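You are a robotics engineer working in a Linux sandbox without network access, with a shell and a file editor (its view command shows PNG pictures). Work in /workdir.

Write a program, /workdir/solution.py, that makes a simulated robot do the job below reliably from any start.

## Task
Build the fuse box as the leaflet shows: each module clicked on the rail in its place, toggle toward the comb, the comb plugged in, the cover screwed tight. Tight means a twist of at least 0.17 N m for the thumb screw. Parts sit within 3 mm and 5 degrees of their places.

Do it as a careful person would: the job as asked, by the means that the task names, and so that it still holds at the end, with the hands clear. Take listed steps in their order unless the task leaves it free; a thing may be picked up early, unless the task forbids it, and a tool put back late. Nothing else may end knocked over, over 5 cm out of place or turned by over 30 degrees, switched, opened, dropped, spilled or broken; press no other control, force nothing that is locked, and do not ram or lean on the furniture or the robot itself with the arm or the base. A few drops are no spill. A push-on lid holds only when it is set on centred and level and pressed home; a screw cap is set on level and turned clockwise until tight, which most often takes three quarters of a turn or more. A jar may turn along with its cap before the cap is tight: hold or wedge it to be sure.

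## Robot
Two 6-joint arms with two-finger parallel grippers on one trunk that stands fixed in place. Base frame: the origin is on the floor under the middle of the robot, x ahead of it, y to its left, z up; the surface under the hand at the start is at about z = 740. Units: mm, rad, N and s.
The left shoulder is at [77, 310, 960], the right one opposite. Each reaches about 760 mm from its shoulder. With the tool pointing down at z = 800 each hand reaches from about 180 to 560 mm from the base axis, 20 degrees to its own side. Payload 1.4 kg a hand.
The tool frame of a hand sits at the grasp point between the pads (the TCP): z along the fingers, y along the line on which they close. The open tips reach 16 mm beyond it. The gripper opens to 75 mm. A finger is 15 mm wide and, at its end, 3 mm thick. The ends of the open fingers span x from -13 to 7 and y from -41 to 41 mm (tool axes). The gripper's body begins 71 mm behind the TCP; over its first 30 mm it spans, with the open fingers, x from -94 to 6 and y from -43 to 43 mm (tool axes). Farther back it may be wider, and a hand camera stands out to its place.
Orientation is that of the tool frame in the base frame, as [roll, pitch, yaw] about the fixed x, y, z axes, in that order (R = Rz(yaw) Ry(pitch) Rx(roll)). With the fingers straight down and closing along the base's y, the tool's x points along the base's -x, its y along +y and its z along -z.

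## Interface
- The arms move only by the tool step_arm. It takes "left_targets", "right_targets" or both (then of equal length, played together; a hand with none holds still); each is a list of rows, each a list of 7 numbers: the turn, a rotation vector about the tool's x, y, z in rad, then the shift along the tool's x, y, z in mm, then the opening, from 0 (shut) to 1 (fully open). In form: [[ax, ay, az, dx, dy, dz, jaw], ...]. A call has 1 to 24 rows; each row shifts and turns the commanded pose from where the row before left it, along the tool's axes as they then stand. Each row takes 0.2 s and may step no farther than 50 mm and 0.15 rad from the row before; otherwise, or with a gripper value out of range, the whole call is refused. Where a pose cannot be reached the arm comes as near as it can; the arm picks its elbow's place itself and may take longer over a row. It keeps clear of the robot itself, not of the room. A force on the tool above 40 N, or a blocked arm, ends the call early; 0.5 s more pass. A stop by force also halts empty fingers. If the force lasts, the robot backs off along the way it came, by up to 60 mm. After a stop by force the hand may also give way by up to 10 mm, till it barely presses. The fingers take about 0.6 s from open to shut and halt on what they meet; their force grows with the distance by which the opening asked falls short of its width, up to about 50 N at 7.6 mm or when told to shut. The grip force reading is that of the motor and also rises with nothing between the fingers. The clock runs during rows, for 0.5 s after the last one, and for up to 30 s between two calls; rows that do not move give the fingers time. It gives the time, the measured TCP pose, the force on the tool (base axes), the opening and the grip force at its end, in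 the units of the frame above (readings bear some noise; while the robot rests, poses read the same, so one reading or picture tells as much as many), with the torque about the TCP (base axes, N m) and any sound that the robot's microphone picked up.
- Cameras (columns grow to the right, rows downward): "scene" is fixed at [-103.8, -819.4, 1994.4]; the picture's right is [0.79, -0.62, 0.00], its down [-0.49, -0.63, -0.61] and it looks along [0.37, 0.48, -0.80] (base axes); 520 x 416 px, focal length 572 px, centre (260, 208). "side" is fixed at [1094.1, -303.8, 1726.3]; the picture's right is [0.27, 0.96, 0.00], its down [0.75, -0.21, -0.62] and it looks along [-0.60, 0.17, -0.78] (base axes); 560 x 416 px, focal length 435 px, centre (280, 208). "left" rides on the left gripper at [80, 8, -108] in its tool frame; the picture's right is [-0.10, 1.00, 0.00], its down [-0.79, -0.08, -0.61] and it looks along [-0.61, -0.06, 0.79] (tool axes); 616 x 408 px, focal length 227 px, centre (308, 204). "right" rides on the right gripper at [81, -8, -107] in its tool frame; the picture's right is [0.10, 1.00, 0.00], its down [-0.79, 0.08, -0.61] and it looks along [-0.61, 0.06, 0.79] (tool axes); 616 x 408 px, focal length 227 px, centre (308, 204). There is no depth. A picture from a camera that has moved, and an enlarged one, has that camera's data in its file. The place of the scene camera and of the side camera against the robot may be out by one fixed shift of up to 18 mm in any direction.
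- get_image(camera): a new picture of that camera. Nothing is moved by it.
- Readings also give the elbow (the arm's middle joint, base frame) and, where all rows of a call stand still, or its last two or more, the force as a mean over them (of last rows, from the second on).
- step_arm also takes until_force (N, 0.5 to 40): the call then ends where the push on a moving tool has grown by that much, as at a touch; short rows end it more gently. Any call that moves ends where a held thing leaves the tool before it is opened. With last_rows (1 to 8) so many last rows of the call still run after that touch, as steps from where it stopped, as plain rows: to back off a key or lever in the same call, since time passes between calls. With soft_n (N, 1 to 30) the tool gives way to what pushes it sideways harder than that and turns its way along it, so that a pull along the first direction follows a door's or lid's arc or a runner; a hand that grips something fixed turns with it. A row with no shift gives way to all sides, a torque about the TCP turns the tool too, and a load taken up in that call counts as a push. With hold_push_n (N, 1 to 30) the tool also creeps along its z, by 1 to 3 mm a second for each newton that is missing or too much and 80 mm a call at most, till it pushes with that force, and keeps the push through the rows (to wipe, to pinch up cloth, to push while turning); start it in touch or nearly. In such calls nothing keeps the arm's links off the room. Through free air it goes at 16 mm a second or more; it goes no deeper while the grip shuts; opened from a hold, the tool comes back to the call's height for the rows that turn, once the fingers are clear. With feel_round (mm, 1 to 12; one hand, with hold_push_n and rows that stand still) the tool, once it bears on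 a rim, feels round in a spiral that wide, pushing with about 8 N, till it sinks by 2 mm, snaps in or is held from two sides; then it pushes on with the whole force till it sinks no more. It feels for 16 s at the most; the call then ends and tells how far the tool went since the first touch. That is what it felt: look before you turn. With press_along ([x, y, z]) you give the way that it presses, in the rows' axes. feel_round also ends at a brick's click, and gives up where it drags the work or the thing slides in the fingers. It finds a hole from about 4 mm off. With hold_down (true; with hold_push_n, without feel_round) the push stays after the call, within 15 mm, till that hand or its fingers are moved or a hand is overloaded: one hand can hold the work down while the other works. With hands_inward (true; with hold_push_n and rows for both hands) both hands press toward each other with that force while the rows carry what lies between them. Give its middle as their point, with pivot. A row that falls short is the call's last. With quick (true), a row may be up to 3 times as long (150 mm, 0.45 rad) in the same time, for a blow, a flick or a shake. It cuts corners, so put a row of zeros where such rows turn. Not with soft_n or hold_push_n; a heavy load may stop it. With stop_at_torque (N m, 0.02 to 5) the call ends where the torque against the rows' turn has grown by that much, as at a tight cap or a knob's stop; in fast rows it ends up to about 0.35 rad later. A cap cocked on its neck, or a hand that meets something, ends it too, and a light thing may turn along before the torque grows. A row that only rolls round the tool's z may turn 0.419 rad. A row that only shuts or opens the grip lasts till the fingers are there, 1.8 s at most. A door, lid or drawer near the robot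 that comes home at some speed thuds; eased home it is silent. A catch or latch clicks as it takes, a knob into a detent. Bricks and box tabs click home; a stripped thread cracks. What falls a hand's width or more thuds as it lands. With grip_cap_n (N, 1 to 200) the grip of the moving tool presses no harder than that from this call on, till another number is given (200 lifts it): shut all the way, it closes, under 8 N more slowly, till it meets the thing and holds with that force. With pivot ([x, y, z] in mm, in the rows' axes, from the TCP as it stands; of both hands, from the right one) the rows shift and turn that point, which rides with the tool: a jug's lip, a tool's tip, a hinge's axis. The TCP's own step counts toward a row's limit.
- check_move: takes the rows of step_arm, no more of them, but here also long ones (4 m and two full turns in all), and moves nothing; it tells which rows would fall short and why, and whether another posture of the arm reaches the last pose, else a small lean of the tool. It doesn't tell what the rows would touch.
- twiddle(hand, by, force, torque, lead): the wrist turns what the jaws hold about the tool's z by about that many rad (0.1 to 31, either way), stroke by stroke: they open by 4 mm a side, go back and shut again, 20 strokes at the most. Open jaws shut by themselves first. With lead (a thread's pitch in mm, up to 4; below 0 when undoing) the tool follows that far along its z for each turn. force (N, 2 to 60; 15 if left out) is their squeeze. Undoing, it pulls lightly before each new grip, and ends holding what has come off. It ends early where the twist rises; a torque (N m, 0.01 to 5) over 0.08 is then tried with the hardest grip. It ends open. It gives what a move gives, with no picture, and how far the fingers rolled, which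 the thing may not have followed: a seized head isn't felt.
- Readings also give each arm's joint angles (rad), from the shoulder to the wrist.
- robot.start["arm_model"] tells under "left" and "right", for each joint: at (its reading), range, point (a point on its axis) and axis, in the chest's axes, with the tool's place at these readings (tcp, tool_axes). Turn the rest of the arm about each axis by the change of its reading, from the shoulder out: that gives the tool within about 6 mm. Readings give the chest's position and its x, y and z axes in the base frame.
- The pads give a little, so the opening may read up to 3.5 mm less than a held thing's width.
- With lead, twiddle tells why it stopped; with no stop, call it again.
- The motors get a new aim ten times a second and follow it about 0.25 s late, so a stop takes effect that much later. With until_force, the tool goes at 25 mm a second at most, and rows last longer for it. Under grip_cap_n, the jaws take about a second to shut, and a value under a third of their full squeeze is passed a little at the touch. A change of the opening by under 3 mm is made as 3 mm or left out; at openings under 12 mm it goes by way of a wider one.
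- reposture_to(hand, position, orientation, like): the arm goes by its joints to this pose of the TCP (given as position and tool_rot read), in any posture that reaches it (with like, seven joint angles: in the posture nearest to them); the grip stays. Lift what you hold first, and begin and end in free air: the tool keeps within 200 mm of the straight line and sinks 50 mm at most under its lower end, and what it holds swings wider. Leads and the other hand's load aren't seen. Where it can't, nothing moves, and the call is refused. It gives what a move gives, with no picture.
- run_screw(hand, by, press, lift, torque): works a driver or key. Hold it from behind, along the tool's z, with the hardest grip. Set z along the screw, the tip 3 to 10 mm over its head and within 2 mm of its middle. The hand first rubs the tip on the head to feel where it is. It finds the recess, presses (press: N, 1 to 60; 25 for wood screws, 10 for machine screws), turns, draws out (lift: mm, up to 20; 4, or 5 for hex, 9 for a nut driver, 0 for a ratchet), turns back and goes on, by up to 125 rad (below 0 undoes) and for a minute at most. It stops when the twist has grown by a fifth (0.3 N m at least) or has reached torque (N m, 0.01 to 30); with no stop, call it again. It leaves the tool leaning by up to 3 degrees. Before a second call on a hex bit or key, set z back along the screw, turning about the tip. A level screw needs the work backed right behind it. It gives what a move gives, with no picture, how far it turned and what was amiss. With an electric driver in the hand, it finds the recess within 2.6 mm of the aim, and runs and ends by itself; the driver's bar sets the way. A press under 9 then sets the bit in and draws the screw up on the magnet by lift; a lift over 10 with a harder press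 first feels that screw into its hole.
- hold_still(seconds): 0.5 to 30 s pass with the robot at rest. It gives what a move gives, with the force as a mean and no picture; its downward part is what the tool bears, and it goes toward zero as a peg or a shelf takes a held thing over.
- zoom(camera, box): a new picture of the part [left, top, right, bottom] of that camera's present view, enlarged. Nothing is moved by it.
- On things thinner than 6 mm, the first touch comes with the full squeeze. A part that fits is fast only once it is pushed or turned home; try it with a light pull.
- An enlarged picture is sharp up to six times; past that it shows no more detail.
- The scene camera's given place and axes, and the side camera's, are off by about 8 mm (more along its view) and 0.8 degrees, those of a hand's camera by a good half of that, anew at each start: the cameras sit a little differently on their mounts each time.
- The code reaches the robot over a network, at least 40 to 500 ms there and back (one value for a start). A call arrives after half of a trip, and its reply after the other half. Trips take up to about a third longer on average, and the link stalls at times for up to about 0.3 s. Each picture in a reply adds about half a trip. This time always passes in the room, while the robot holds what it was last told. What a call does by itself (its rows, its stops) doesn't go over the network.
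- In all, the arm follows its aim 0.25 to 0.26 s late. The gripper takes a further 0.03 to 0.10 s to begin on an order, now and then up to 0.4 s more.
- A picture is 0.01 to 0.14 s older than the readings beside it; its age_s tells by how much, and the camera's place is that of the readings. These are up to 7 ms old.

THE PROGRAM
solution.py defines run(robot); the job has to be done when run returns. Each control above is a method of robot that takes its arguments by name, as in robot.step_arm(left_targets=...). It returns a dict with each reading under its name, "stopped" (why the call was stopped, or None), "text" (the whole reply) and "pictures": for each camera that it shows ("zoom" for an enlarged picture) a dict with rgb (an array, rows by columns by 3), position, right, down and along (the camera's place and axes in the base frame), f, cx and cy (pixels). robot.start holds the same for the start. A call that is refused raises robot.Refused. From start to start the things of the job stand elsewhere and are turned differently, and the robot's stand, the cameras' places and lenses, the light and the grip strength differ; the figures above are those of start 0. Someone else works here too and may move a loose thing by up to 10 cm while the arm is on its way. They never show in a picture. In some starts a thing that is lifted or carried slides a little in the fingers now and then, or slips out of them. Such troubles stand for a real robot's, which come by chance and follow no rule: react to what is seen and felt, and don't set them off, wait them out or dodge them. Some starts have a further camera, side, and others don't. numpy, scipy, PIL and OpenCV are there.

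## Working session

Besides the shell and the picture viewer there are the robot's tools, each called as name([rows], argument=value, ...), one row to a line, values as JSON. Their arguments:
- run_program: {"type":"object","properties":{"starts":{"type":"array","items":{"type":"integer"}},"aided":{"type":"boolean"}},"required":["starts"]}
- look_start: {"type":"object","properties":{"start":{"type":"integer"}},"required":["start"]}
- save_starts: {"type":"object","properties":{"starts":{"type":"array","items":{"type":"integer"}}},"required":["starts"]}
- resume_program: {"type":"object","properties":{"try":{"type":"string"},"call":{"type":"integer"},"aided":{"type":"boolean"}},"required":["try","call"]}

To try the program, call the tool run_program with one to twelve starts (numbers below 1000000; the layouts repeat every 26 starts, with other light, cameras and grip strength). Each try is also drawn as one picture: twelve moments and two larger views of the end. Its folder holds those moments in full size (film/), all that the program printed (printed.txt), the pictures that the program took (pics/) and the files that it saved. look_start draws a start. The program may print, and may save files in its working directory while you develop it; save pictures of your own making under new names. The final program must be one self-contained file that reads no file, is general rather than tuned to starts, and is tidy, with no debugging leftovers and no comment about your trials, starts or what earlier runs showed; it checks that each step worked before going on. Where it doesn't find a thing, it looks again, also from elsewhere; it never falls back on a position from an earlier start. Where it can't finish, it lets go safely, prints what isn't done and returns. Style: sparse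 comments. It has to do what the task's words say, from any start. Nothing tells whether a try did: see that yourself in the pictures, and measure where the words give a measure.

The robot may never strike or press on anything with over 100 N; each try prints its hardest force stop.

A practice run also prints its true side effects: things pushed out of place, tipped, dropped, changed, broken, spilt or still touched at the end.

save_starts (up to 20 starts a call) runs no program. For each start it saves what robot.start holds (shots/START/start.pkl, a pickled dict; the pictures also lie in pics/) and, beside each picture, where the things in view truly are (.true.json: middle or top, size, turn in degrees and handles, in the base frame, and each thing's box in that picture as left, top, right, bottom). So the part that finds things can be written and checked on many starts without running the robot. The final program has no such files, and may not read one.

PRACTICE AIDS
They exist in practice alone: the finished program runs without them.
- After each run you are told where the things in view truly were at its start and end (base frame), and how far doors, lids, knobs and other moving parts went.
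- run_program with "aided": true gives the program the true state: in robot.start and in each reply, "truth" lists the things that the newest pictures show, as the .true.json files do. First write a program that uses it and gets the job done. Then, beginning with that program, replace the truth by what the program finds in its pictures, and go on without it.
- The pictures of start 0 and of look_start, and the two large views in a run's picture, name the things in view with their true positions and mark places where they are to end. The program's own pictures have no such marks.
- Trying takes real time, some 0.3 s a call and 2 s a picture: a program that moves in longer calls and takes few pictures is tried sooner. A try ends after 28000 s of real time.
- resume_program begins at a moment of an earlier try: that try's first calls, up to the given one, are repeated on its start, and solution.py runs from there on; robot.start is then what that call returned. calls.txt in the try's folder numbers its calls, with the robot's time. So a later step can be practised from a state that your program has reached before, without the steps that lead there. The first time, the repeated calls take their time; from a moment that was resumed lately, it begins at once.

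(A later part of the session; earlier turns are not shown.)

```bash
cd /workdir/w/src; cat g_plan.py
```

```text
from f_scene import *

# ---------------------------------------------------------------- grasps

class Grasps:
    """The ways to pinch a shape, as tool poses in its frame.

    A pinch is a point, the closing axis, the width, the depths of the fingertips beyond the point,
    a cost, and whether the part can be fitted in that grip."""

    def __init__(self, shape, pinches, side=1.5):
        rows, part = [], [(shape, np.eye(4))]
        for point, axis, width, depths, cost, fitting in pinches:
            axis = unit(axis)
            first = unit(np.cross(axis, np.cross(-Z, axis))) if abs(axis[2]) < 0.9 else Y
            for k, flip, (rank, depth) in itertools.product(range(24), (1, -1), enumerate(depths)):
                G = tool_pose(point, rot(axis * k * 15 * DEG) @ first, flip * axis) @ shift(-side, 0, depth - 16)
                if (clearance([(fingers(width + 1.5), G)], part, 2) > -0.3 and clearance([(HAND, G)], part, 6) > 5
                        and clearance([(fingers(min(75, width + 8)), G)], part, 2) > 0.5):
                    blind = max(0.0, COVER_TOP + 65 - apply(G, (80, 0, -108))[2]) / 4 if shape is COVER else 0.0
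                    rows.append((G, point, width, cost + 0.7 * rank + blind, fitting))
        self.G, self.point, self.width, self.cost, self.fitting = (np.array(column) for column in zip(*rows))
        self._crowded = {}

    def crowded(self, taker):
        """A quick test of which grasps are in the way of a second hand."""
        if taker not in self._crowded:
            M = inv(self.G[taker]) @ self.G
            out = M[:, 2, 2] > 0.6
            for k in np.flatnonzero(~out):
                tips, body = apply(M[k], fingers(self.width[k], self.width[k] + 8).skin), apply(M[k], HAND.skin[::2])
                out[k] = (fingers(self.width[taker], self.width[taker] + 12).distance(tips, 4).min() < 3
                          or HAND.distance(np.vstack([tips, body]), 25).min() < 24.9)
            self._crowded[taker] = out
        return self._crowded[taker]


def module_pinches(width):
    high = (-11, 11) if width > 30 else ()
    return ([((0, 0, 63), Y, 44.8, (8,), 0, True), ((0, 0, 38), X, width, (10,), 0.5, False), ((0, 0, 58), X, width, (10,), 1, False)]
            + [((x, 0, z), Y, 44.8, (5,), 1.5, False) for x in high for z in (62, 68)]
            + [((x, y, 25), Z, SHOULDER, (5,), 2, False) for x in high or (0,) for y in (-32, 32, -37, 37)]
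            + [((x, y, z), Y, 23.1, (2,), 8, False) for x in high or (0,) for y in (-29.45, 29.45) for z in (1.5, 3)])


PINCHES = {
    MODULE: module_pinches(35.4),
    COMB: [((0, -10.9, 18), Y, 6.6, (4.5, 2), 0, True), ((0, -10.9, 20), Y, 6.6, (1.5,), 2.5, False)]
    + [((0, -4.5, 13.5), (0, 0.65, -0.76), 29, (2,), 8, False)] + [((x, 0, 2.5), X, 3.4, (4, 2.5), 25, False) for x in (0, -36, 36)]
    + [((x, -10.9, 18), Y, 6.6, (4.5, 2), 2, False) for x in (-25, 25, -48, 48)]
    + [((x, 0, 6.1), Z, 11.8, (6, 4), 1 + abs(x) / 36, False) for x in PITCH * np.arange(-3, 4)],
    COVER: [((x, y, 63.5), Y, 6.2, (6, 4), abs(y) / 20 + abs(x) / 8, True) for x in (0, -25, 25) for y in RIBS_Y],
    SCREW: [(p, rot(Z * deg * DEG) @ Y, width, depths, cost, cost == 0) for deg in range(0, 180, 30)
            for p, width, depths, cost in (((0, 0, 24), 24.4, (4,), 0), ((0, 0, 7), 4.4, (6,), 3))],
    **{shape: module_pinches(17.5) for shape in BREAKERS.values()},
    **{shape: [((x, 0, 21), Y, 11.9, (8, 4), abs(x) / 20, x == 0) for x in (0, -24, 24)]
       + [((x, 0, 14), Z, 28, (2.5,), 1 + abs(x) / 20, False) for x in (0, -24, 24)]
       + [((0, 0, 7), Y, 11.9, (7,), 2, False), ((0, 0, 21), X, 70, (7,), 9, False), ((0, 0, 14), X, 70, (3,), 9, False)] for shape in BARS.values()},
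}


Step = collections.namedtuple("Step", "arm pinch tool end kind")


def tilt_of(tools):
    return np.degrees(np.arccos(np.clip(-tools[..., 2, 2], -1, 1)))


# ---------------------------------------------------------------- planning

class Planner:
    """Plans the arms' ways, and the chain of grasps that takes a part to its place."""

    REGRASP, HANDOVER, DROP, BACK = 8.0, 14.0, 90.0, 45.0
    SITES = list(itertools.product(range(270, 560, 30), range(-480, 481, 30)))
    AIR = [tool_pose((350, 0, 990), d, rot(unit(d) * deg * DEG) @ unit(np.cross(d, (0.3, 0.5, 0.8))))
           for d in np.array(list(itertools.product((-1, 0, 1), repeat=3)), float) if d.any() for deg in range(0, 360, 30)]

    def __init__(self, scene):
        self.scene, self.arms, self.tables = scene, scene.arms, {}
        self.random, self.mishaps = np.random.default_rng(1), 0

    def grasps(self, thing):
        shape = BREAKERS["red"] if thing in self.scene.breakers else BARS["blue"] if thing in self.scene.bars else thing.shape
        if shape not in self.tables:
            self.tables[shape] = Grasps(shape, PINCHES[shape], 0 if shape is SCREW else 1.5)
        return self.tables[shape]

    @staticmethod
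    def limbs(arm, q):
        points, axes, T = arm.kin.chain(q)
        down = rot(axes[1] * q[1:4].sum()) @ -Z
        return [(HAND, T), (FOREARM, tool_pose(points[2], points[3] - points[2], axes[1])), (WRIST, tool_pose(points[3], down, axes[1]))]

    def obstacles(self, arm, without=(), alone=False):
        other = self.arms[arm is self.arms[0]]
        fixed = self.scene.solids([*without, arm.part]) + [(BACKDROP, np.eye(4))]
        return fixed if alone else fixed + self.limbs(other, other.q) + [(fingers(other.width), other.T)]

    @staticmethod
    def above(bodies):
        return min(apply(T, shape.corners)[:, 2].min() for shape, T in bodies) - TABLE

    def fits(self, arm, T, width, obstacles, wider=16, own=None, tight=1.2):
        """The cost of the tightness of a grasp, on its way in and with the fingers open or shut."""
        least, jaw = 6.0, self.opening(T, width, wider, own)
        for back in (0, 18, self.BACK) if jaw else ():
            limbs = self.limbs(arm, arm.kin.reach(T @ shift(z=-back), arm.offset))
            tips = [(fingers(jaw if back else width, jaw), limbs[0][1])]
            least = min(least, clearance(limbs, obstacles, 12) - 5, clearance(tips, obstacles, 6))
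            if least < tight:
                break
        return 0.5 * (6 - least) if jaw and least >= tight else np.inf

    @staticmethod
    def opening(T, width, wider=16, own=None):
        """How far the fingers open to pass over a part, or None if they cannot."""
        for jaw in np.minimum(75, width + wider + np.array([0, 8, 18])):
            if own is None or all(clearance([(fingers(jaw), T @ shift(z=-d))], [own], 3) > min(2, (75 - width) / 3) for d in (0, 10)):
                return float(jaw)
        return None

    def strain(self, arm, tools, level=None, lax=0.0):
        """The cost of tool poses by reach, and by the room that they leave above the ground."""
        inside = arm.kin.inverse(tools, arm.offset)[1]
        cost = np.where(inside > 0.035 - lax / 80, 4 * np.maximum(0, 1 - inside / 0.25) ** 2, np.inf)
        if level is not None:
            tips, body = (np.min(tools[..., 2, :3] @ s.corners.T, axis=-1) + tools[..., 2, 3] - level for s in (fingers(30), HAND))
            cost += np.where((tips > 1.2 - lax) & (body > 7 - lax), np.maximum(0, 25 - body) / 8 + np.maximum(0, 4 - tips) / 2, np.inf)
        return cost

    def crowd(self, thing, keep_clear):
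        """What a part must not be set down on or near. The cover may rest on a board."""
        return self.scene.solids([thing] + self.scene.boards * (thing is self.scene.cover)) + list(keep_clear or ())

    def sites(self, thing, keep_clear=None):
        """The roomiest places for a part on either side of the table."""
        shape, others, sites = thing.shape, self.crowd(thing, keep_clear), []
        radius = np.sort(shape.high - shape.low)[1:].mean() / 2
        points = np.array([(x, y, z) for x, y in self.SITES for z in (TABLE + 6, TABLE + 42)])
        room = np.min([s.distance(apply(inv(T), points), radius + 90) for s, T, _ in others], axis=0).reshape(-1, 2).min(axis=1)
        merit = np.where(room > radius + 14, room - 0.25 * np.abs(points[::2, 0] - 340) - 0.05 * np.abs(points[::2, 1]), -np.inf)
        for k in np.argsort(-merit)[:np.isfinite(merit).sum()]:
            near = [q for q in sites if (q[1] > 0) == (points[2 * k, 1] > 0)]
            if len(near) < 2 + 2 * (shape is COVER) and all(np.linalg.norm(points[2 * k] - q) > 70 for q in near):
                sites.append(points[2 * k])
        return sites

    def landing(self, arm):
        """A tool pose that puts the held part down as near and as flat as the hand allows, or None."""
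        thing, T, options = arm.part, arm.T @ arm.grasp, []
        upright, places = pose(R=swing(arm.T[:3, 2], -Z) @ T[:3, :3]), [apply(T, thing.shape.middle)] + self.sites(thing)
        flats = [pose(R=swing(T[:3, :3] @ rest[2], Z) @ T[:3, :3]) for rest in thing.rests]
        for p, flat, share, deg in itertools.product(places, flats, (0, 0.3, 0.6, 1), range(0, 360, 30)):
            end = thing.resting(rot(Z * deg * DEG) @ blend(flat, upright, share)[:3, :3], p)
            level = self.scene.ground(apply(end, thing.shape.corners)).max()
            tool = shift(z=level - TABLE) @ end @ inv(arm.grasp)
            fall = max(0.0, level + 3 - apply(tool, fingers(arm.width + 14).corners)[:, 2].min())
            tool, (far, angle) = shift(z=fall) @ tool, gap(tool, arm.T)
            cost = self.strain(arm, tool, level) + far / 40 + 2 * angle + fall / 2 + 20 * share * gap(flat, upright)[1]
            options.append((float(cost) + max(0.0, np.linalg.norm(p[:2]) - 560) / 6 + 100 * (level > TABLE + BOARD), tool))
        obstacles = self.obstacles(arm, alone=True)
        for cost, tool in sorted(options, key=lambda o: o[0]):
            if cost < 100 and clearance([(thing.shape, shift(z=4) @ tool @ arm.grasp)], obstacles, 3) > 2:
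                if self.fits(arm, tool, arm.width, obstacles, 12) < np.inf:
                    return tool
        return None

    def stands(self, thing, keep_clear):
        """Poses in which a part may be set down, in all turns."""
        scene, shape, others, out = self.scene, thing.shape, self.crowd(thing, keep_clear), []
        rests = [R for R in thing.rests[:1 if shape is COMB else 3] if abs(R[2]).max() > 0.99 and (R[2, 2] > -0.5 or shape is SCREW)]
        for p, R, deg in itertools.product(self.sites(thing, keep_clear), rests, range(0, 20 if shape is SCREW else 360, 20)):
            T = thing.resting(rot(Z * deg * DEG) @ R, p)
            T[2, 3] += scene.ground(apply(T, shape.skin)).max() - TABLE
            if clearance([(shape, T)], others, 15) > 14 and clearance([(shape, shift(z=2) @ T)], scene.solids(scene.parts), 2) > 0:
                out.append(T)
        return out

    def approaches(self, arm, thing, table):
        """Tool poses for each grasp of a resting part, square to it or askew, with their costs."""
        out = unit((thing.middle - arm.kin.points[0]) * [1, 1, 0])
        skews = np.array([pose(R=rot(np.cross(out, Z) * lean * DEG) @ rot(Z * yaw * DEG))
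                          for lean in (0, 6, 12, 19, 26, 34, 42, 50) for yaw in (0, -12, 12, -25, 25)])
        square, points = thing.T @ table.G, apply(thing.T, table.point)
        tools = skews @ square[:, None]
        tools[..., :3, 3] += points[:, None] - np.einsum("vij,gj->gvi", skews[:, :3, :3], points)
        askew = np.degrees(np.arccos(np.clip(np.sum(tools[..., :3, 1] * square[:, None, :3, 1], axis=-1), -1, 1)))
        turned = np.degrees(np.arccos(np.clip((np.trace(skews, axis1=1, axis2=2) - 2) / 2, -1, 1)))
        cost = askew * (0.35 + table.width[:, None] / 30 + (thing.shape is SCREW)) + 0.15 * turned + (tilt_of(tools) / 35) ** 2
        cost[table.width[:, None] * np.sin(askew * DEG) > 12] = np.inf
        return tools, cost + self.strain(arm, tools, self.scene.ground(thing.middle[None])[0] - 0.5)

    def chain(self, thing, keep_clear=None, shunned=(), without=()):
        """The cheapest series of Steps that takes a part to its place in the box, or with keep_clear
        to anywhere on the table away from those shapes. None if there is none. Each mishap shuffles the costs a little."""
        table, anywhere = self.grasps(thing), keep_clear is not None
        holder = next((arm for arm in self.arms if arm.part is thing), None)
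        G, lax, dice = table.G.copy(), np.zeros((2, len(table.G))), np.random.default_rng(self.mishaps)
        price = table.cost + min(self.mishaps, 4) * dice.random(len(G))
        if holder:
            G[holder.pinch], lax[self.arms.index(holder), holder.pinch] = inv(holder.grasp), 4
        else:
            self.scene.put_on_ground(thing)
        goals = [] if anywhere else [self.scene.box.T @ thing.goal @ S for S in thing.spins]
        stands = self.stands(thing, keep_clear)
        air = [T @ shift(*-thing.shape.middle) for T in self.AIR[::12 if thing.shape is SCREW else 1]]
        poses, kind = np.array(goals + stands + air), np.repeat(["fit", "stand", "air"], [len(goals), len(stands), len(air)])
        obstacles = self.obstacles(self.arms[0], [thing, *without], alone=True)
        cost = np.empty((2, len(G), len(poses)), np.float32)
        for (a, arm), (p, T) in itertools.product(enumerate(self.arms), enumerate(poses)):
            tools = T @ G
            if kind[p] == "air":
                free = (tools[:, 1, 2] * arm.sign < 0.05) & (arm.kin.inverse(tools, arm.offset)[1] > 0.12 - lax[a] / 60)
                cost[a, :, p] = np.where(free, self.strain(arm, tools, TRUNK.solids[0].corners[:, 2].max()), np.inf)
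            elif kind[p] == "stand":
                cost[a, :, p] = (tilt_of(tools) / 35) ** 2 + self.strain(arm, tools, TABLE, lax[a])
            else:
                upright = table.fitting & (tilt_of(tools) < 50)
                strain = 2 * self.strain(arm, tools) + self.strain(arm, shift(z=22) @ tools)
                cost[a, :, p] = np.where(upright, (tilt_of(tools) / 12) ** 2 + strain, np.inf)
                for g in np.flatnonzero(np.isfinite(cost[a, :, p])):
                    cost[a, g, p] += self.fits(arm, tools[g], table.width[g], obstacles, 9)
        cost += min(self.mishaps, 4) * dice.random(len(poses)).astype(np.float32) * (kind != "fit")
        if holder:
            picks, entry = None, np.full((2, len(G), 1), np.inf)
            entry[self.arms.index(holder), holder.pinch] = 0
        else:
            picks, entry = map(np.array, zip(*(self.approaches(arm, thing, table) for arm in self.arms)))
            for arm, g in shunned:
                entry[self.arms.index(arm), g] += 12
        checked, banned = set(), np.zeros((len(G), len(G)), bool)
        for _ in range(120):
            value, choices = self.values(table, price, cost, kind, banned, anywhere)
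            for _ in range(600):
                total = entry + ((value if holder else np.minimum(value, self.DROP)) + price)[..., None]
                a, g, v = np.unravel_index(total.argmin(), total.shape)
                if not np.isfinite(total[a, g, v]):
                    return None
                if holder or (a, g, -1 - v) in checked:
                    break
                checked.add((a, g, -1 - v))
                entry[a, g, v] += self.fits(self.arms[a], picks[a, g, v], table.width[g], obstacles, own=(thing.shape, thing.T))
            else:
                return None
            steps, sound, pick = [], True, None if holder else picks[a, g, v]
            if not np.isfinite(value[a, g]):
                return [Step(self.arms[a], g, pick, None, "anyhow")]
            for p, b, h in choices(a, g):
                arm, T = self.arms[a], poses[p]
                steps.append(Step(arm, g, pick, T, kind[p]))
                for c, k in [(a, g), (b, h)][:1 + (h >= 0)] if kind[p] == "stand" else []:
                    if (c, k, p) not in checked:
                        checked.add((c, k, p))
                        extra = self.fits(self.arms[c], T @ G[k], table.width[k], obstacles)
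                        cost[c, k, p] += extra
                        if extra > 1.5:
                            cost[c][:, np.linalg.norm(poses[:, :2, 3] - T[:2, 3], axis=1) < 60] += 0.15
                            sound = False
                if kind[p] == "air" and self.clash(G[g], table.width[g], G[h], table.width[h]):
                    banned[g, h], sound = True, False
                elif kind[p] == "air" and not self.can_meet(arm, T @ G[g], T @ G[h], obstacles):
                    cost[a, g, p], sound = np.inf, False
                a, g, pick = b, h, T @ G[h]
            if sound:
                return steps
        return None

    @staticmethod
    def clash(A, width, B, second_width):
        """Whether a second hand cannot come to a part beside the first."""
        first = [(fingers(width, width + 8), A)]
        second = [(fingers(second_width, second_width + 12), B @ shift(z=-d)) for d in (0, 20)]
        return (clearance([(HAND, A)], second + [(HAND, B)]) < 24.9 or clearance(first, [(HAND, B)]) < 24.9
                or clearance(first, second, 4) < 3)

    def can_meet(self, giver, A, B, obstacles):
        taker, first = self.arms[giver is self.arms[0]], self.limbs(giver, giver.kin.inverse(A)[0])
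        for back in (0, 60):
            q, inside = taker.kin.inverse(B @ shift(z=-back), taker.offset)
            second = self.limbs(taker, q)
            if inside < 0.02 or clearance(first, second) < 22 or clearance(first + second, obstacles) < 20:
                return False
        return giver.kin.inverse(A @ shift(z=-45), giver.offset)[1] > 0.02

    def values(self, table, price, cost, kind, banned, anywhere):
        """Works back from the goal: what it costs to go on from each grasp of each arm, and the choices on the way."""
        stand, air = np.flatnonzero(kind == "stand"), np.flatnonzero(kind == "air")
        ends, count = stand if anywhere else np.flatnonzero(kind == "fit"), len(table.G)
        value, choice = np.full((2, count), np.inf), np.full((2, count, 3), -1)
        levels, on_table = [], cost[:, :, stand]

        def offer(a, total, poses, arms, grasps):
            if len(poses):
                best = total.argmin(axis=1)
                better = total[np.arange(count), best] < value[a] - 1e-3
                value[a, better] = total[better, best[better]]
                choice[a, better] = np.column_stack(np.broadcast_arrays(poses, arms, grasps))[best[better]]

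        for a in (0, 1):
            offer(a, cost[a][:, ends], ends, -1, -1)
        for _ in range(3):
            levels.append(choice.copy())
            fresh = (value + price).astype(np.float32)
            onward = (on_table + fresh[..., None]).reshape(2 * count, len(stand))
            for a in (0, 1):
                offer(a, on_table[a] + onward.min(axis=0) + self.REGRASP, stand, *np.divmod(onward.argmin(axis=0), count))
                for h in np.argsort(fresh[1 - a])[:min(10 + 14 * len(levels[1:]), np.isfinite(fresh[1 - a]).sum())]:
                    usable = air[np.isfinite(cost[1 - a, h, air])]
                    total = cost[a][:, usable] + (cost[1 - a, h, usable] + fresh[1 - a, h] + self.HANDOVER)
                    total[table.crowded(h) | banned[:, h]] = np.inf
                    offer(a, total, usable, 1 - a, h)

        def choices(a, g):
            for level in [choice] + levels[::-1]:
                if g >= 0:
                    p, a, g = level[a, g]
                    yield p, a, g
        return value, choices

    def room(self, arm, q, obstacles):
        bodies = self.limbs(arm, q)
        T = bodies[0][1]
        bodies += [(fingers(max(arm.width, arm.jaw)), T)] + ([(arm.part.shape, T @ arm.grasp)] if arm.part else [])
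        return min(self.above(bodies), clearance(bodies, obstacles, 60))

    def route(self, arm, goal):
        """Joint angles, row by row, of a free way to the given ones."""
        start, obstacles = arm.q, self.obstacles(arm)
        ends = [(q, min(self.room(arm, q, obstacles), 18) - 2.5) for q in (start, goal)]
        levers = np.array([700, 700, 480, 300, 250, 150]) + (140 if arm.part is self.scene.cover else 0)

        def advance(a, b):
            """How far the straight way from a to b is free, as a share of it."""
            t, done, length = 0.0, 0.0, np.linalg.norm((b - a) * levers) + 1e-6
            while done < 1:
                q = a + t * (b - a)
                spare = self.room(arm, q, obstacles) - min([18] + [least + 0.08 * np.linalg.norm((q - e) * levers) for e, least in ends])
                if spare < 0:
                    break
                done, t = t, min(1.0, t + (spare + 8) / length)
            return done

        def moved(q, up, back=0.0):
            return arm.kin.reach(shift(z=up) @ arm.kin.forward(q) @ shift(z=-back), arm.offset)

        def rows(corners):
            return [q for a, b in zip(corners, corners[1:]) for q in eased(a, b, levers)]

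        for lifts in ((0, 0), (0, 60), (60, 0), (60, 60), (0, 130), (130, 60), (60, 130), (130, 130)):
            corners = [start] + [moved(q, mm) for q, mm in zip((start, goal), lifts) if mm] + [goal]
            if all(advance(a, b) == 1 for a, b in zip(corners, corners[1:])):
                return rows(corners)
        trees = [[start]], [[goal]]
        for k in range(240):
            own, other = trees[k % 2], trees[1 - k % 2]
            target = moved(own[self.random.integers(len(own))][-1], self.random.uniform(0, 120), self.random.uniform(0, 90))
            target = arm.kin.clamp(target + self.random.normal(0, 0.35 * self.random.random(), 6) - arm.offset) + arm.offset
            for tree in (own, other):
                branch = min(tree, key=lambda b: np.linalg.norm((b[-1] - target) * levers))
                share = advance(branch[-1], target)
                target = branch[-1] + (share if share == 1 else 0.8 * share) * (target - branch[-1])
                if share < 0.1:
                    break
                tree.append(branch + [target])
            else:
                if share == 1:
                    rest, corners = trees[0][-1][1:] + trees[1][-1][-2::-1], [start]
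                    while rest:
                        far = next(i for i in range(len(rest) - 1, -1, -1) if i == 0 or advance(corners[-1], rest[i]) == 1)
                        corners, rest = corners + [rest[far]], rest[far + 1:]
                    return rows(corners)
        return None


def eased(a, b, levers):
    steps = int(max(np.linalg.norm((b - a) * levers) / 40, np.abs(b - a).max() / 0.085)) + 2
    return [a + (b - a) * (0.5 * t + 0.25 - 0.25 * math.cos(math.pi * t)) for t in np.arange(1, steps + 1) / steps]
```

```bash
cd /workdir/w/src; cat h_job.py
```

```text
from g_plan import *

# ---------------------------------------------------------------- moving parts about

class Handler:
    """Finds parts, and picks them up, sets them down and passes them from hand to hand."""

    GRIP, NARROW = 48.0, 4.0
    SCANS = ((-25, 270, 1000, 0, 45), (-5, 310, 1090, 20, 45), (30, 410, 1030, 15, 45), (-5, 380, 1040, 15, -45))
    MORE_SCANS = ((35, 300, 1030, 0, -30), (-45, 330, 1040, 10, -40), (-30, 450, 1020, 25, 0), (10, 470, 1020, 25, 0), (0, 220, 1030, 0, 0))

    def __init__(self, robot):
        self.scene = Scene(robot)
        self.planner = Planner(self.scene)
        self.arms = self.scene.arms

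    def other(self, arm):
        return self.arms[arm is self.arms[0]]

    def holder(self, thing):
        return next((arm for arm in self.arms if arm.part is thing), None)

    def check_hold(self, arm):
        """A part that slips may be gone, or may still hang on by a thinner piece."""
        if arm.part and arm.width < max(arm.held_width - 2.5, 0.4 * arm.held_width):
            thing = arm.part
            thing.lose(arm.T @ arm.grasp)
            arm.grasp, arm.pinch, arm.held_width = shift(*-17 * arm.T[2, :3]) @ arm.grasp, None, arm.width
            if arm.width < 1.5:
                arm.part = None
            raise Trouble(f"the {thing.name} slipped in the fingers")

    def travel(self, arm, T, jaw=None, exact=False):
        arm.jaw = arm.jaw if jaw is None else jaw
        path = self.planner.route(arm, arm.kin.reach(T, arm.offset))
        if path is None:
            raise Trouble("found no free way")
        stop = arm.follow(path)
        self.check_hold(arm)
        if stop:
            raise Trouble("the arm was stopped on its way")
        if exact:
            arm.resync(arm.aim)

    def slide(self, arm, T, mm=12.0):
        stop = arm.slide(T, mm)
        self.check_hold(arm)
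        if stop:
            raise Trouble("the arm was stopped")

    def creep(self, arm, T, mm=5.0):
        """A straight move close to things, in legs too short for the hand to press hard on one."""
        start = arm.T
        legs = math.ceil(gap(start, T)[0] / 17 + 1e-6)
        for k in range(1, legs + 1):
            leg = blend(start, T, k / legs)
            self.slide(arm, leg, mm)
            way = unit(T[:3, 3] - start[:3, 3])
            behind = arm.nearest(leg)[:3, 3] - arm.T[:3, 3]
            if behind @ way > 9:
                print("blocked", behind, arm.force)
                arm.slide(shift(*-12 * way) @ arm.T, mm)
                raise Trouble("something was in the way")

    def park(self, arm):
        T = pointing((240, arm.sign * 480, 1020), arm.sign * 45, 5, 0)
        if gap(arm.T, T)[0] > 40:
            self.travel(arm, T)

    @staticmethod
    def vantage(arm, point, roll, distance, tilt=0):
        """A tool pose from which the hand camera looks at a point."""
        for tilt in range(tilt, 60, 2):
            T = pointing((0, 0, 0), heading(point - arm.kin.points[0]) / DEG, tilt, roll * arm.sign)
            T[:3, 3] = point - T[:3, :3] @ (unit((-0.35, 0, 1)) * distance + arm.mount[:3, 3])
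            if arm.kin.inverse(T, arm.offset)[1] > 0.1:
                return T
        return pointing(arm.kin.points[0] + 260 * unit((point - arm.kin.points[0]) * [1, 1, 0]) + 110 * Z,
                        heading(point - arm.kin.points[0]) / DEG, 0, roll * arm.sign)

    def scans(self, places, arms=None):
        views = []
        for arm in arms or self.arms:
            self.park(self.other(arm))
            for facing, r, z, tilt, roll in places:
                p = arm.kin.points[0] * [1, 1, 0] + rot(Z * facing * arm.sign * DEG) @ (r, 0, z)
                self.travel(arm, pointing(p, facing * arm.sign, tilt, roll * arm.sign), self.NARROW)
                views.append(arm.scan())
        return views

    def survey(self):
        scene = self.scene
        for arm in self.arms:
            arm.resync(arm.motors)
            arm.find_mount()
        views, close = self.scans(self.SCANS), []
        scene.detect_box(views)
        if scene.box.T is None:
            views += self.scans(self.MORE_SCANS)
            scene.detect_box(views)
        if scene.box.T is None:
            raise Trouble("the box was not found")
        for arm in self.arms[::-1]:
            self.park(self.other(arm))
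            for roll, distance, tilt in ((-60, 280, 15), (0, 460, 20), (55, 280, 22)):
                self.travel(arm, self.vantage(arm, scene.box.middle, roll, distance, tilt))
                close.append(arm.look(apply(scene.box.T, BOX.corners), 45))
        scene.calibrate(close + views)
        scene.balance(close + views)
        scene.detect_all(views)
        if any(thing.T is None for thing in scene.parts):
            views += self.scans(self.MORE_SCANS)
            scene.calibrate(views)
            scene.detect_all(views)

    def free_arm(self, point):
        arm = self.arms[int(point[1] < 0)]
        return self.other(arm) if arm.part else arm

    def missing(self):
        return [t for t in self.scene.parts if self.scene.place_of(t) is None]

    def find(self, thing):
        """Looks for a part around where it last was, and then everywhere. Also checks on its neighbours."""
        scene, views = self.scene, []
        if thing.T is not None:
            thing.lose(thing.T)
        if thing.last is not None:
            near = np.append(thing.last[:2], scene.ground(thing.last[None]) + 15)
            arm = self.free_arm(near)
            self.park(self.other(arm))
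            for roll, distance in ((0, 340), (65, 330), (-65, 330)):
                self.travel(arm, self.vantage(arm, near, roll, distance), self.NARROW)
                views.append(arm.scan())
                scene.recheck(views[-1], near)
                thing.T = None
                if scene.detect(views, thing) > 0.38 and not self.missing():
                    return
            for lost in [thing] + [t for t in self.missing() if t is not thing and t.last is not None]:
                if lost is thing or scene.detect(views, lost) < 0.38:
                    scene.rummage(views, lost)
        for places in (self.SCANS, self.MORE_SCANS):
            if thing.T is None:
                views += self.scans(places)
                if scene.detect(views, thing) < 0.3 and thing.last is not None:
                    scene.rummage(views, thing)
        if thing.T is None:
            raise Trouble(f"the {thing.name} was not found")

    def view_of(self, arm, thing, border=12.0):
        return arm.look(apply(self.scene.place_of(thing), thing.shape.corners), border, 1.6 if thing.shape is SCREW else 4)

    def has_room(self, arm, thing, G, width):
        grounded = copy.copy(thing)
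        self.scene.put_on_ground(grounded)
        obstacles = self.planner.obstacles(arm, [thing], alone=True)
        return np.isfinite(self.planner.fits(arm, grounded.T @ G, width, obstacles, arm.jaw - width, tight=0.2))

    def pick(self, thing, step):
        """Picks a part up. Returns False, with the part untouched, where it does not lie as the step assumed."""
        scene, arm, table = self.scene, step.arm, self.planner.grasps(thing)
        planned, G, width = thing.T, inv(thing.T) @ step.tool, table.width[step.pinch]
        self.park(self.other(arm))
        self.travel(arm, step.tool @ shift(z=-75), self.planner.opening(step.tool, width, 16, (thing.shape, thing.T)), True)
        for border, mm, back in ((35, 25, 30), (12, 5, 26)):
            view = self.view_of(arm, thing, border)
            if border > 12:
                scene.track_around(view, thing)
            if scene.track(view, thing, mm) < 0.3:
                self.slide(arm, shift(z=40) @ arm.T @ shift(z=-20))
                self.find(thing)
                return False
            thing.T = min((thing.T @ S for S in thing.spins), key=lambda T: gap(T, planned)[1])
            if thing.shape is SCREW:
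                thing.T[:3, :3] = swing(planned[:3, 2], thing.T[:3, 2]) @ planned[:3, :3]
            far, angle = gap(thing.T @ G, step.tool)
            if far > 14 or angle > 12 * DEG or not self.has_room(arm, thing, G, width):
                return False
            if border > 12:
                self.slide(arm, thing.T @ G @ shift(z=-back))
        goal = arm.nearest(thing.T @ G)
        fine = min(1.2, (arm.jaw - width) / 7)
        arm.settle(goal @ shift(z=-26), fine, 3, 1.5)
        self.creep(arm, goal @ shift(z=-10), 6)
        arm.settle(goal @ shift(z=-10), fine, 2, 1.5, tries=2)
        self.creep(arm, goal, 4)
        arm.settle(goal, 1.2, 1.2, 1.5, tries=2)
        print("at grasp", pose_error(goal, arm.T) * [1, 1, 1, 57, 57, 57])
        self.close(arm, thing, step.pinch, thing.T)
        self.slide(arm, shift(z=15) @ arm.T, 5)
        self.slide(arm, shift(z=45) @ arm.T)
        self.see_grip(arm)
        return True

    def close(self, arm, thing, pinch, T):
        """Shuts the fingers on a part at a pose, and takes the part to have lined up with them."""
        table, jaw = self.planner.grasps(thing), arm.jaw
        if arm.grip(0, grip_cap_n=self.GRIP):
            arm.grip(0)
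        print("closed", thing.name, arm.width, "of", table.width[pinch])
        if not max(0.8, table.width[pinch] - 4.5) < arm.width < table.width[pinch] + 7:
            arm.grip(jaw if arm.width > 3 else self.NARROW)
            self.slide(arm, arm.T @ shift(z=-45))
            raise Trouble(f"the fingers missed the {thing.name}")
        M, point = inv(arm.T) @ T, table.point[pinch]
        M = turn(rotvec(swing(M[:3, :3] @ table.G[pinch, :3, 1], Y)), apply(M, point)) @ M
        arm.part, arm.pinch, arm.held_width, arm.grasp = thing, pinch, arm.width, shift(y=-apply(M, point)[1]) @ M

    def see_grip(self, arm):
        """Looks at the held part. Returns False if it proves to be the other way round."""
        thing, view = arm.part, self.view_of(arm, arm.part, 15)
        self.scene.see_held(view)
        if not thing.is_reversed(view, arm.T @ arm.grasp):
            return True
        arm.grasp = arm.grasp @ thing.twin
        table = self.planner.grasps(thing)
        off = np.array([gap(G, inv(arm.grasp)) for G in table.G]) @ (1, 60)
        arm.pinch = int(np.argmin(off + 10 * np.abs(table.width - table.width[arm.pinch])))
        self.scene.see_held(view)
        return False

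    def lower(self, arm, goal, beyond):
        """Goes down to a tool pose and on until something bears the hand."""
        arm.settle(shift(z=7) @ goal, 0.8, 2, 1, tries=3)
        for depth in np.arange(0, beyond + 1, 3.5):
            arm.follow(arm.line(shift(z=-depth) @ goal, 2.5, start=shift(z=min(7, 3.5 - depth) if depth else 7) @ goal), free=False)
            if arm.T[2, 3] - goal[2, 3] > 3.5 - depth:
                break

    def release(self, arm, wider=14.0, back=45.0):
        thing = arm.part
        arm.relax()
        thing.T, arm.part = arm.T @ arm.grasp, None
        arm.grip(min(75, arm.held_width + 0.5 + wider))
        arm.send([arm.aim], still=1)
        self.slide(arm, arm.T @ shift(z=-18), 5)
        if back > 18:
            self.slide(arm, arm.T @ shift(z=18 - back))

    def put_down(self, arm):
        """Gets rid of a part that is held in a way that leads nowhere."""
        thing, tool = arm.part, self.planner.landing(arm)
        if tool is None:
            raise Trouble(f"found no place to put the {thing.name} down")
        print("put down", thing.name, tool[:3, 3], tilt_of(tool))
        if np.linalg.norm((tool - arm.T)[:2, 3]) > 8 or gap(tool, arm.T)[1] > 10 * DEG:
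            self.park(self.other(arm))
            self.travel(arm, shift(z=35) @ tool)
        if arm.T[2, 3] > tool[2, 3] + 14:
            self.slide(arm, shift(z=14) @ tool, 8)
        self.lower(arm, shift(z=5) @ tool, 18)
        self.release(arm)
        thing.lose(thing.T)

    def set_down(self, step):
        arm, thing = step.arm, step.arm.part
        self.park(self.other(arm))
        self.travel(arm, shift(z=35) @ step.end @ inv(arm.grasp), exact=True)
        if not self.see_grip(arm):
            return False
        goal = step.end @ inv(arm.grasp)
        self.creep(arm, shift(z=9) @ goal, 8)
        self.lower(arm, goal, 18)
        print("set down", thing.name, pose_error(goal, arm.T) * [1, 1, 1, 57, 57, 57])
        self.release(arm)
        if self.scene.track(self.view_of(arm, thing, 30), thing, 10) < 0.3:
            self.find(thing)
        return True

    def hand_over(self, step, after):
        scene, giver, taker, thing = self.scene, step.arm, after.arm, step.arm.part
        table = self.planner.grasps(thing)
        self.park(taker)
        self.travel(giver, step.end @ inv(giver.grasp))
        if not self.see_grip(giver):
            return
        T, G = giver.T @ giver.grasp, table.G[after.pinch]
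        near = [(thing.shape, T), (fingers(giver.width), giver.T), (HAND, giver.T)]
        jaw = max(np.minimum(75, table.width[after.pinch] + np.array([14, 20, 26])),
                  key=lambda jaw: clearance([(fingers(jaw), T @ G @ shift(z=-back)) for back in (0, 15)], near, 14))
        self.travel(taker, T @ G @ shift(z=-65), float(jaw), True)
        for mm, back in ((14, 28), (4, 24)):
            shown = [np.vstack([apply(part, thing.shape.corners), apply(hand, fingers(taker.width).corners[:32])])
                     for part, hand in ((T, taker.T), (giver.T @ giver.grasp, giver.T @ giver.grasp @ inv(T) @ taker.T))]
            score, T = scene.see_offered(taker.look(shown[0], mm + 10), giver.look(shown[1], mm + 10), T, mm)
            if score < 0.25:
                self.slide(taker, taker.T @ shift(z=-40))
                raise Trouble(f"the {thing.name} was not seen in the other hand")
            self.slide(taker, T @ G @ shift(z=-back), 8)
        taker.settle(T @ G @ shift(z=-24), 1, 1, 1.2)
        self.creep(taker, T @ G, 4)
        taker.settle(T @ G, 0.8, 0.8, 1.2, tries=3)
        self.close(taker, thing, after.pinch, T)
        self.release(giver, 8)
        self.check_hold(taker)
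        self.see_grip(taker)
        self.park(giver)

    def unblock(self, thing):
        """Moves away a part that leaves no room to take hold of another."""
        near = [(clearance([(t.shape, t.T)], [(thing.shape, thing.T)], 130), k, t) for k, t in enumerate(self.scene.parts)
                if t is not thing and t.T is not None and not (t.seated or t.fast)]
        near = [t for room, _, t in sorted(near) if room < 130]
        zone = [(Shape([block(110, 110, (-60, 200), "any")]), pose(thing.middle), 0)]
        for blockers in [[t] for t in near[:4]] + [near[:k] for k in range(2, len(near) + 1)]:
            if self.planner.chain(thing, None, (), blockers):
                for blocker in blockers:
                    if self.planner.chain(blocker, zone):
                        return self.bring(blocker, zone)
        raise Trouble(f"found no way to handle the {thing.name}")

    def swap(self, thing):
        """Exchanges a part for a loose one of the same kind, if there is one."""
        for twin in self.scene.parts:
            if twin is not thing and twin.shape is thing.shape and twin.T is not None and not (twin.seated or twin.fast):
                thing.T, twin.T, thing.shunned, twin.shunned = twin.T, thing.T, twin.shunned, thing.shunned
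                return True
        return False

    def look_closely(self, thing):
        arm = self.free_arm(thing.middle)
        self.park(self.other(arm))
        self.travel(arm, self.vantage(arm, thing.middle, 0, 200 + thing.shape.radius), 30)
        view = self.view_of(arm, thing, 60)
        self.scene.track_around(view, thing)
        if self.scene.track(view, thing, 20) < 0.3:
            self.find(thing)

    def bring(self, thing, keep_clear=None):
        """Gets a part into a grip in which it can be fitted, or sets it down out of the way. Returns the last step."""
        remedies = [self.look_closely] + [self.swap] * (keep_clear is None)
        for _ in range(14):
            if thing.T is None and not self.holder(thing):
                self.find(thing)
            steps = self.planner.chain(thing, keep_clear, thing.shunned)
            print("chain", thing.name, steps and [f"{s.arm.name} {self.planner.grasps(thing).width[s.pinch]} {s.kind}" for s in steps])
            if steps is None and self.holder(thing):
                self.put_down(self.holder(thing))
                continue
            if steps is None:
                (remedies.pop(0) if remedies else self.unblock)(thing)
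                continue
            step = steps[0]
            if not self.holder(thing):
                thing.shunned.append((step.arm, step.pinch))
                self.pick(thing, step)
                thing.shunned.pop()
            elif step.kind == "air":
                self.hand_over(step, steps[1])
            elif step.kind == "fit":
                return step
            elif self.set_down(step) and len(steps) == 1:
                return step
        raise Trouble(f"could not get a good grip on the {thing.name}")


# ---------------------------------------------------------------- bringing the box within reach

class Mover(Handler):
    WALL = np.array([0, -83.5, 35.0])
    station = None

    def corridor(self, station):
        return [(BOX, blend(self.scene.box.T, station, t), 0) for t in np.linspace(0.15, 1, 8)]

    def blockers(self, station):
        return [t for t in self.scene.things[1:] if t.T is not None and not t.seated
                and clearance([(t.shape, t.T)], self.corridor(station)) < (8 if t in self.scene.boards else 12)]

    def choose_station(self):
        """The place for the box within reach of both hands that needs the least cleared away."""
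        def cost(station):
            blockers = self.blockers(station)
            return (sum(100 if t in self.scene.boards else 3 if t in self.scene.screws else 2 for t in blockers)
                    + abs(station[1, 3] - 20) / 25 + abs(station[0, 3] - 335) / 15)
        return min((pose((x, y, TABLE), rot(-Z * math.pi / 2)) for x in (335, 350, 365) for y in range(-40, 71, 10)), key=cost)

    def hold_on_box(self, station):
        """An arm and a grasp on the box's near wall, and the way that it can draw the box."""
        planner, box = self.planner, self.scene.box
        obstacles = planner.obstacles(self.arms[0], [box], alone=True)
        for share in (1.0, 0.75, 0.5, 0.3):
            way, options = [blend(box.T, station, t) for t in np.linspace(0, share, 5)], []
            for arm, tilt, lean, flip in itertools.product(self.arms, range(-45, 46, 5), (0, 5, 10, 15, 20), (1, -1)):
                G = turn(Y * tilt * DEG, self.WALL) @ turn(X * lean * DEG, self.WALL) @ tool_pose(self.WALL + 9 * Z, -Z, Y * flip)
                options.append((planner.strain(arm, np.array(way) @ G, TABLE + 17).max() + abs(tilt) / 30 + lean / 6, arm, G))
            for cost, arm, G in sorted(options, key=lambda o: o[0]):
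                if cost < np.inf and all(planner.fits(arm, T @ G, 3, obstacles, 24) < np.inf for T in way[::-1]):
                    return arm, G, way
        raise Trouble("found no way to take hold of the box")

    def drag_box(self, station):
        scene, box = self.scene, self.scene.box
        arm, G, way = self.hold_on_box(station)
        self.park(self.other(arm))
        self.travel(arm, box.T @ G @ shift(z=-70), 27)
        seen = scene.see_box(arm.look(), 12)
        if seen is None or gap(seen, way[0])[0] > 20:
            return
        self.slide(arm, seen @ G @ shift(z=-25))
        arm.settle(seen @ G @ shift(z=-25), 2, 3, 2)
        self.creep(arm, seen @ G, 6)
        arm.grip(0, grip_cap_n=35)
        print("box wall", arm.width)
        for T in way[1:]:
            if arm.follow(arm.line(T @ G, 15), free=False):
                break
        box.T = levelled(arm.T @ inv(G))
        scene.calibration.forget_box()
        arm.relax()
        arm.grip(27)
        self.slide(arm, arm.T @ shift(z=-40))
        self.slide(arm, shift(z=70) @ arm.T, 20)
        scene.see_box(arm.look(), 25)

    def station_box(self):
        """Draws the box to where the hands can work on it from straight above."""
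        scene = self.scene
        if self.station is not None and gap(scene.box.T, self.station)[0] < 40 and gap(scene.box.T, self.station)[1] < 12 * DEG:
            return
        station = self.station = self.choose_station()
        for _ in range(12):
            far, angle = gap(scene.box.T, station)
            print("box at", scene.box.T[:2, 3], heading(scene.box.T[:3, 0]) / DEG, "station", station[:2, 3])
            if far < 20 and angle < 6 * DEG:
                return
            blockers = [t for t in self.blockers(station) if t in scene.parts]
            if blockers:
                self.bring(blockers[0], self.corridor(station))
            else:
                self.drag_box(station)
        raise Trouble("the box could not be drawn near")
```

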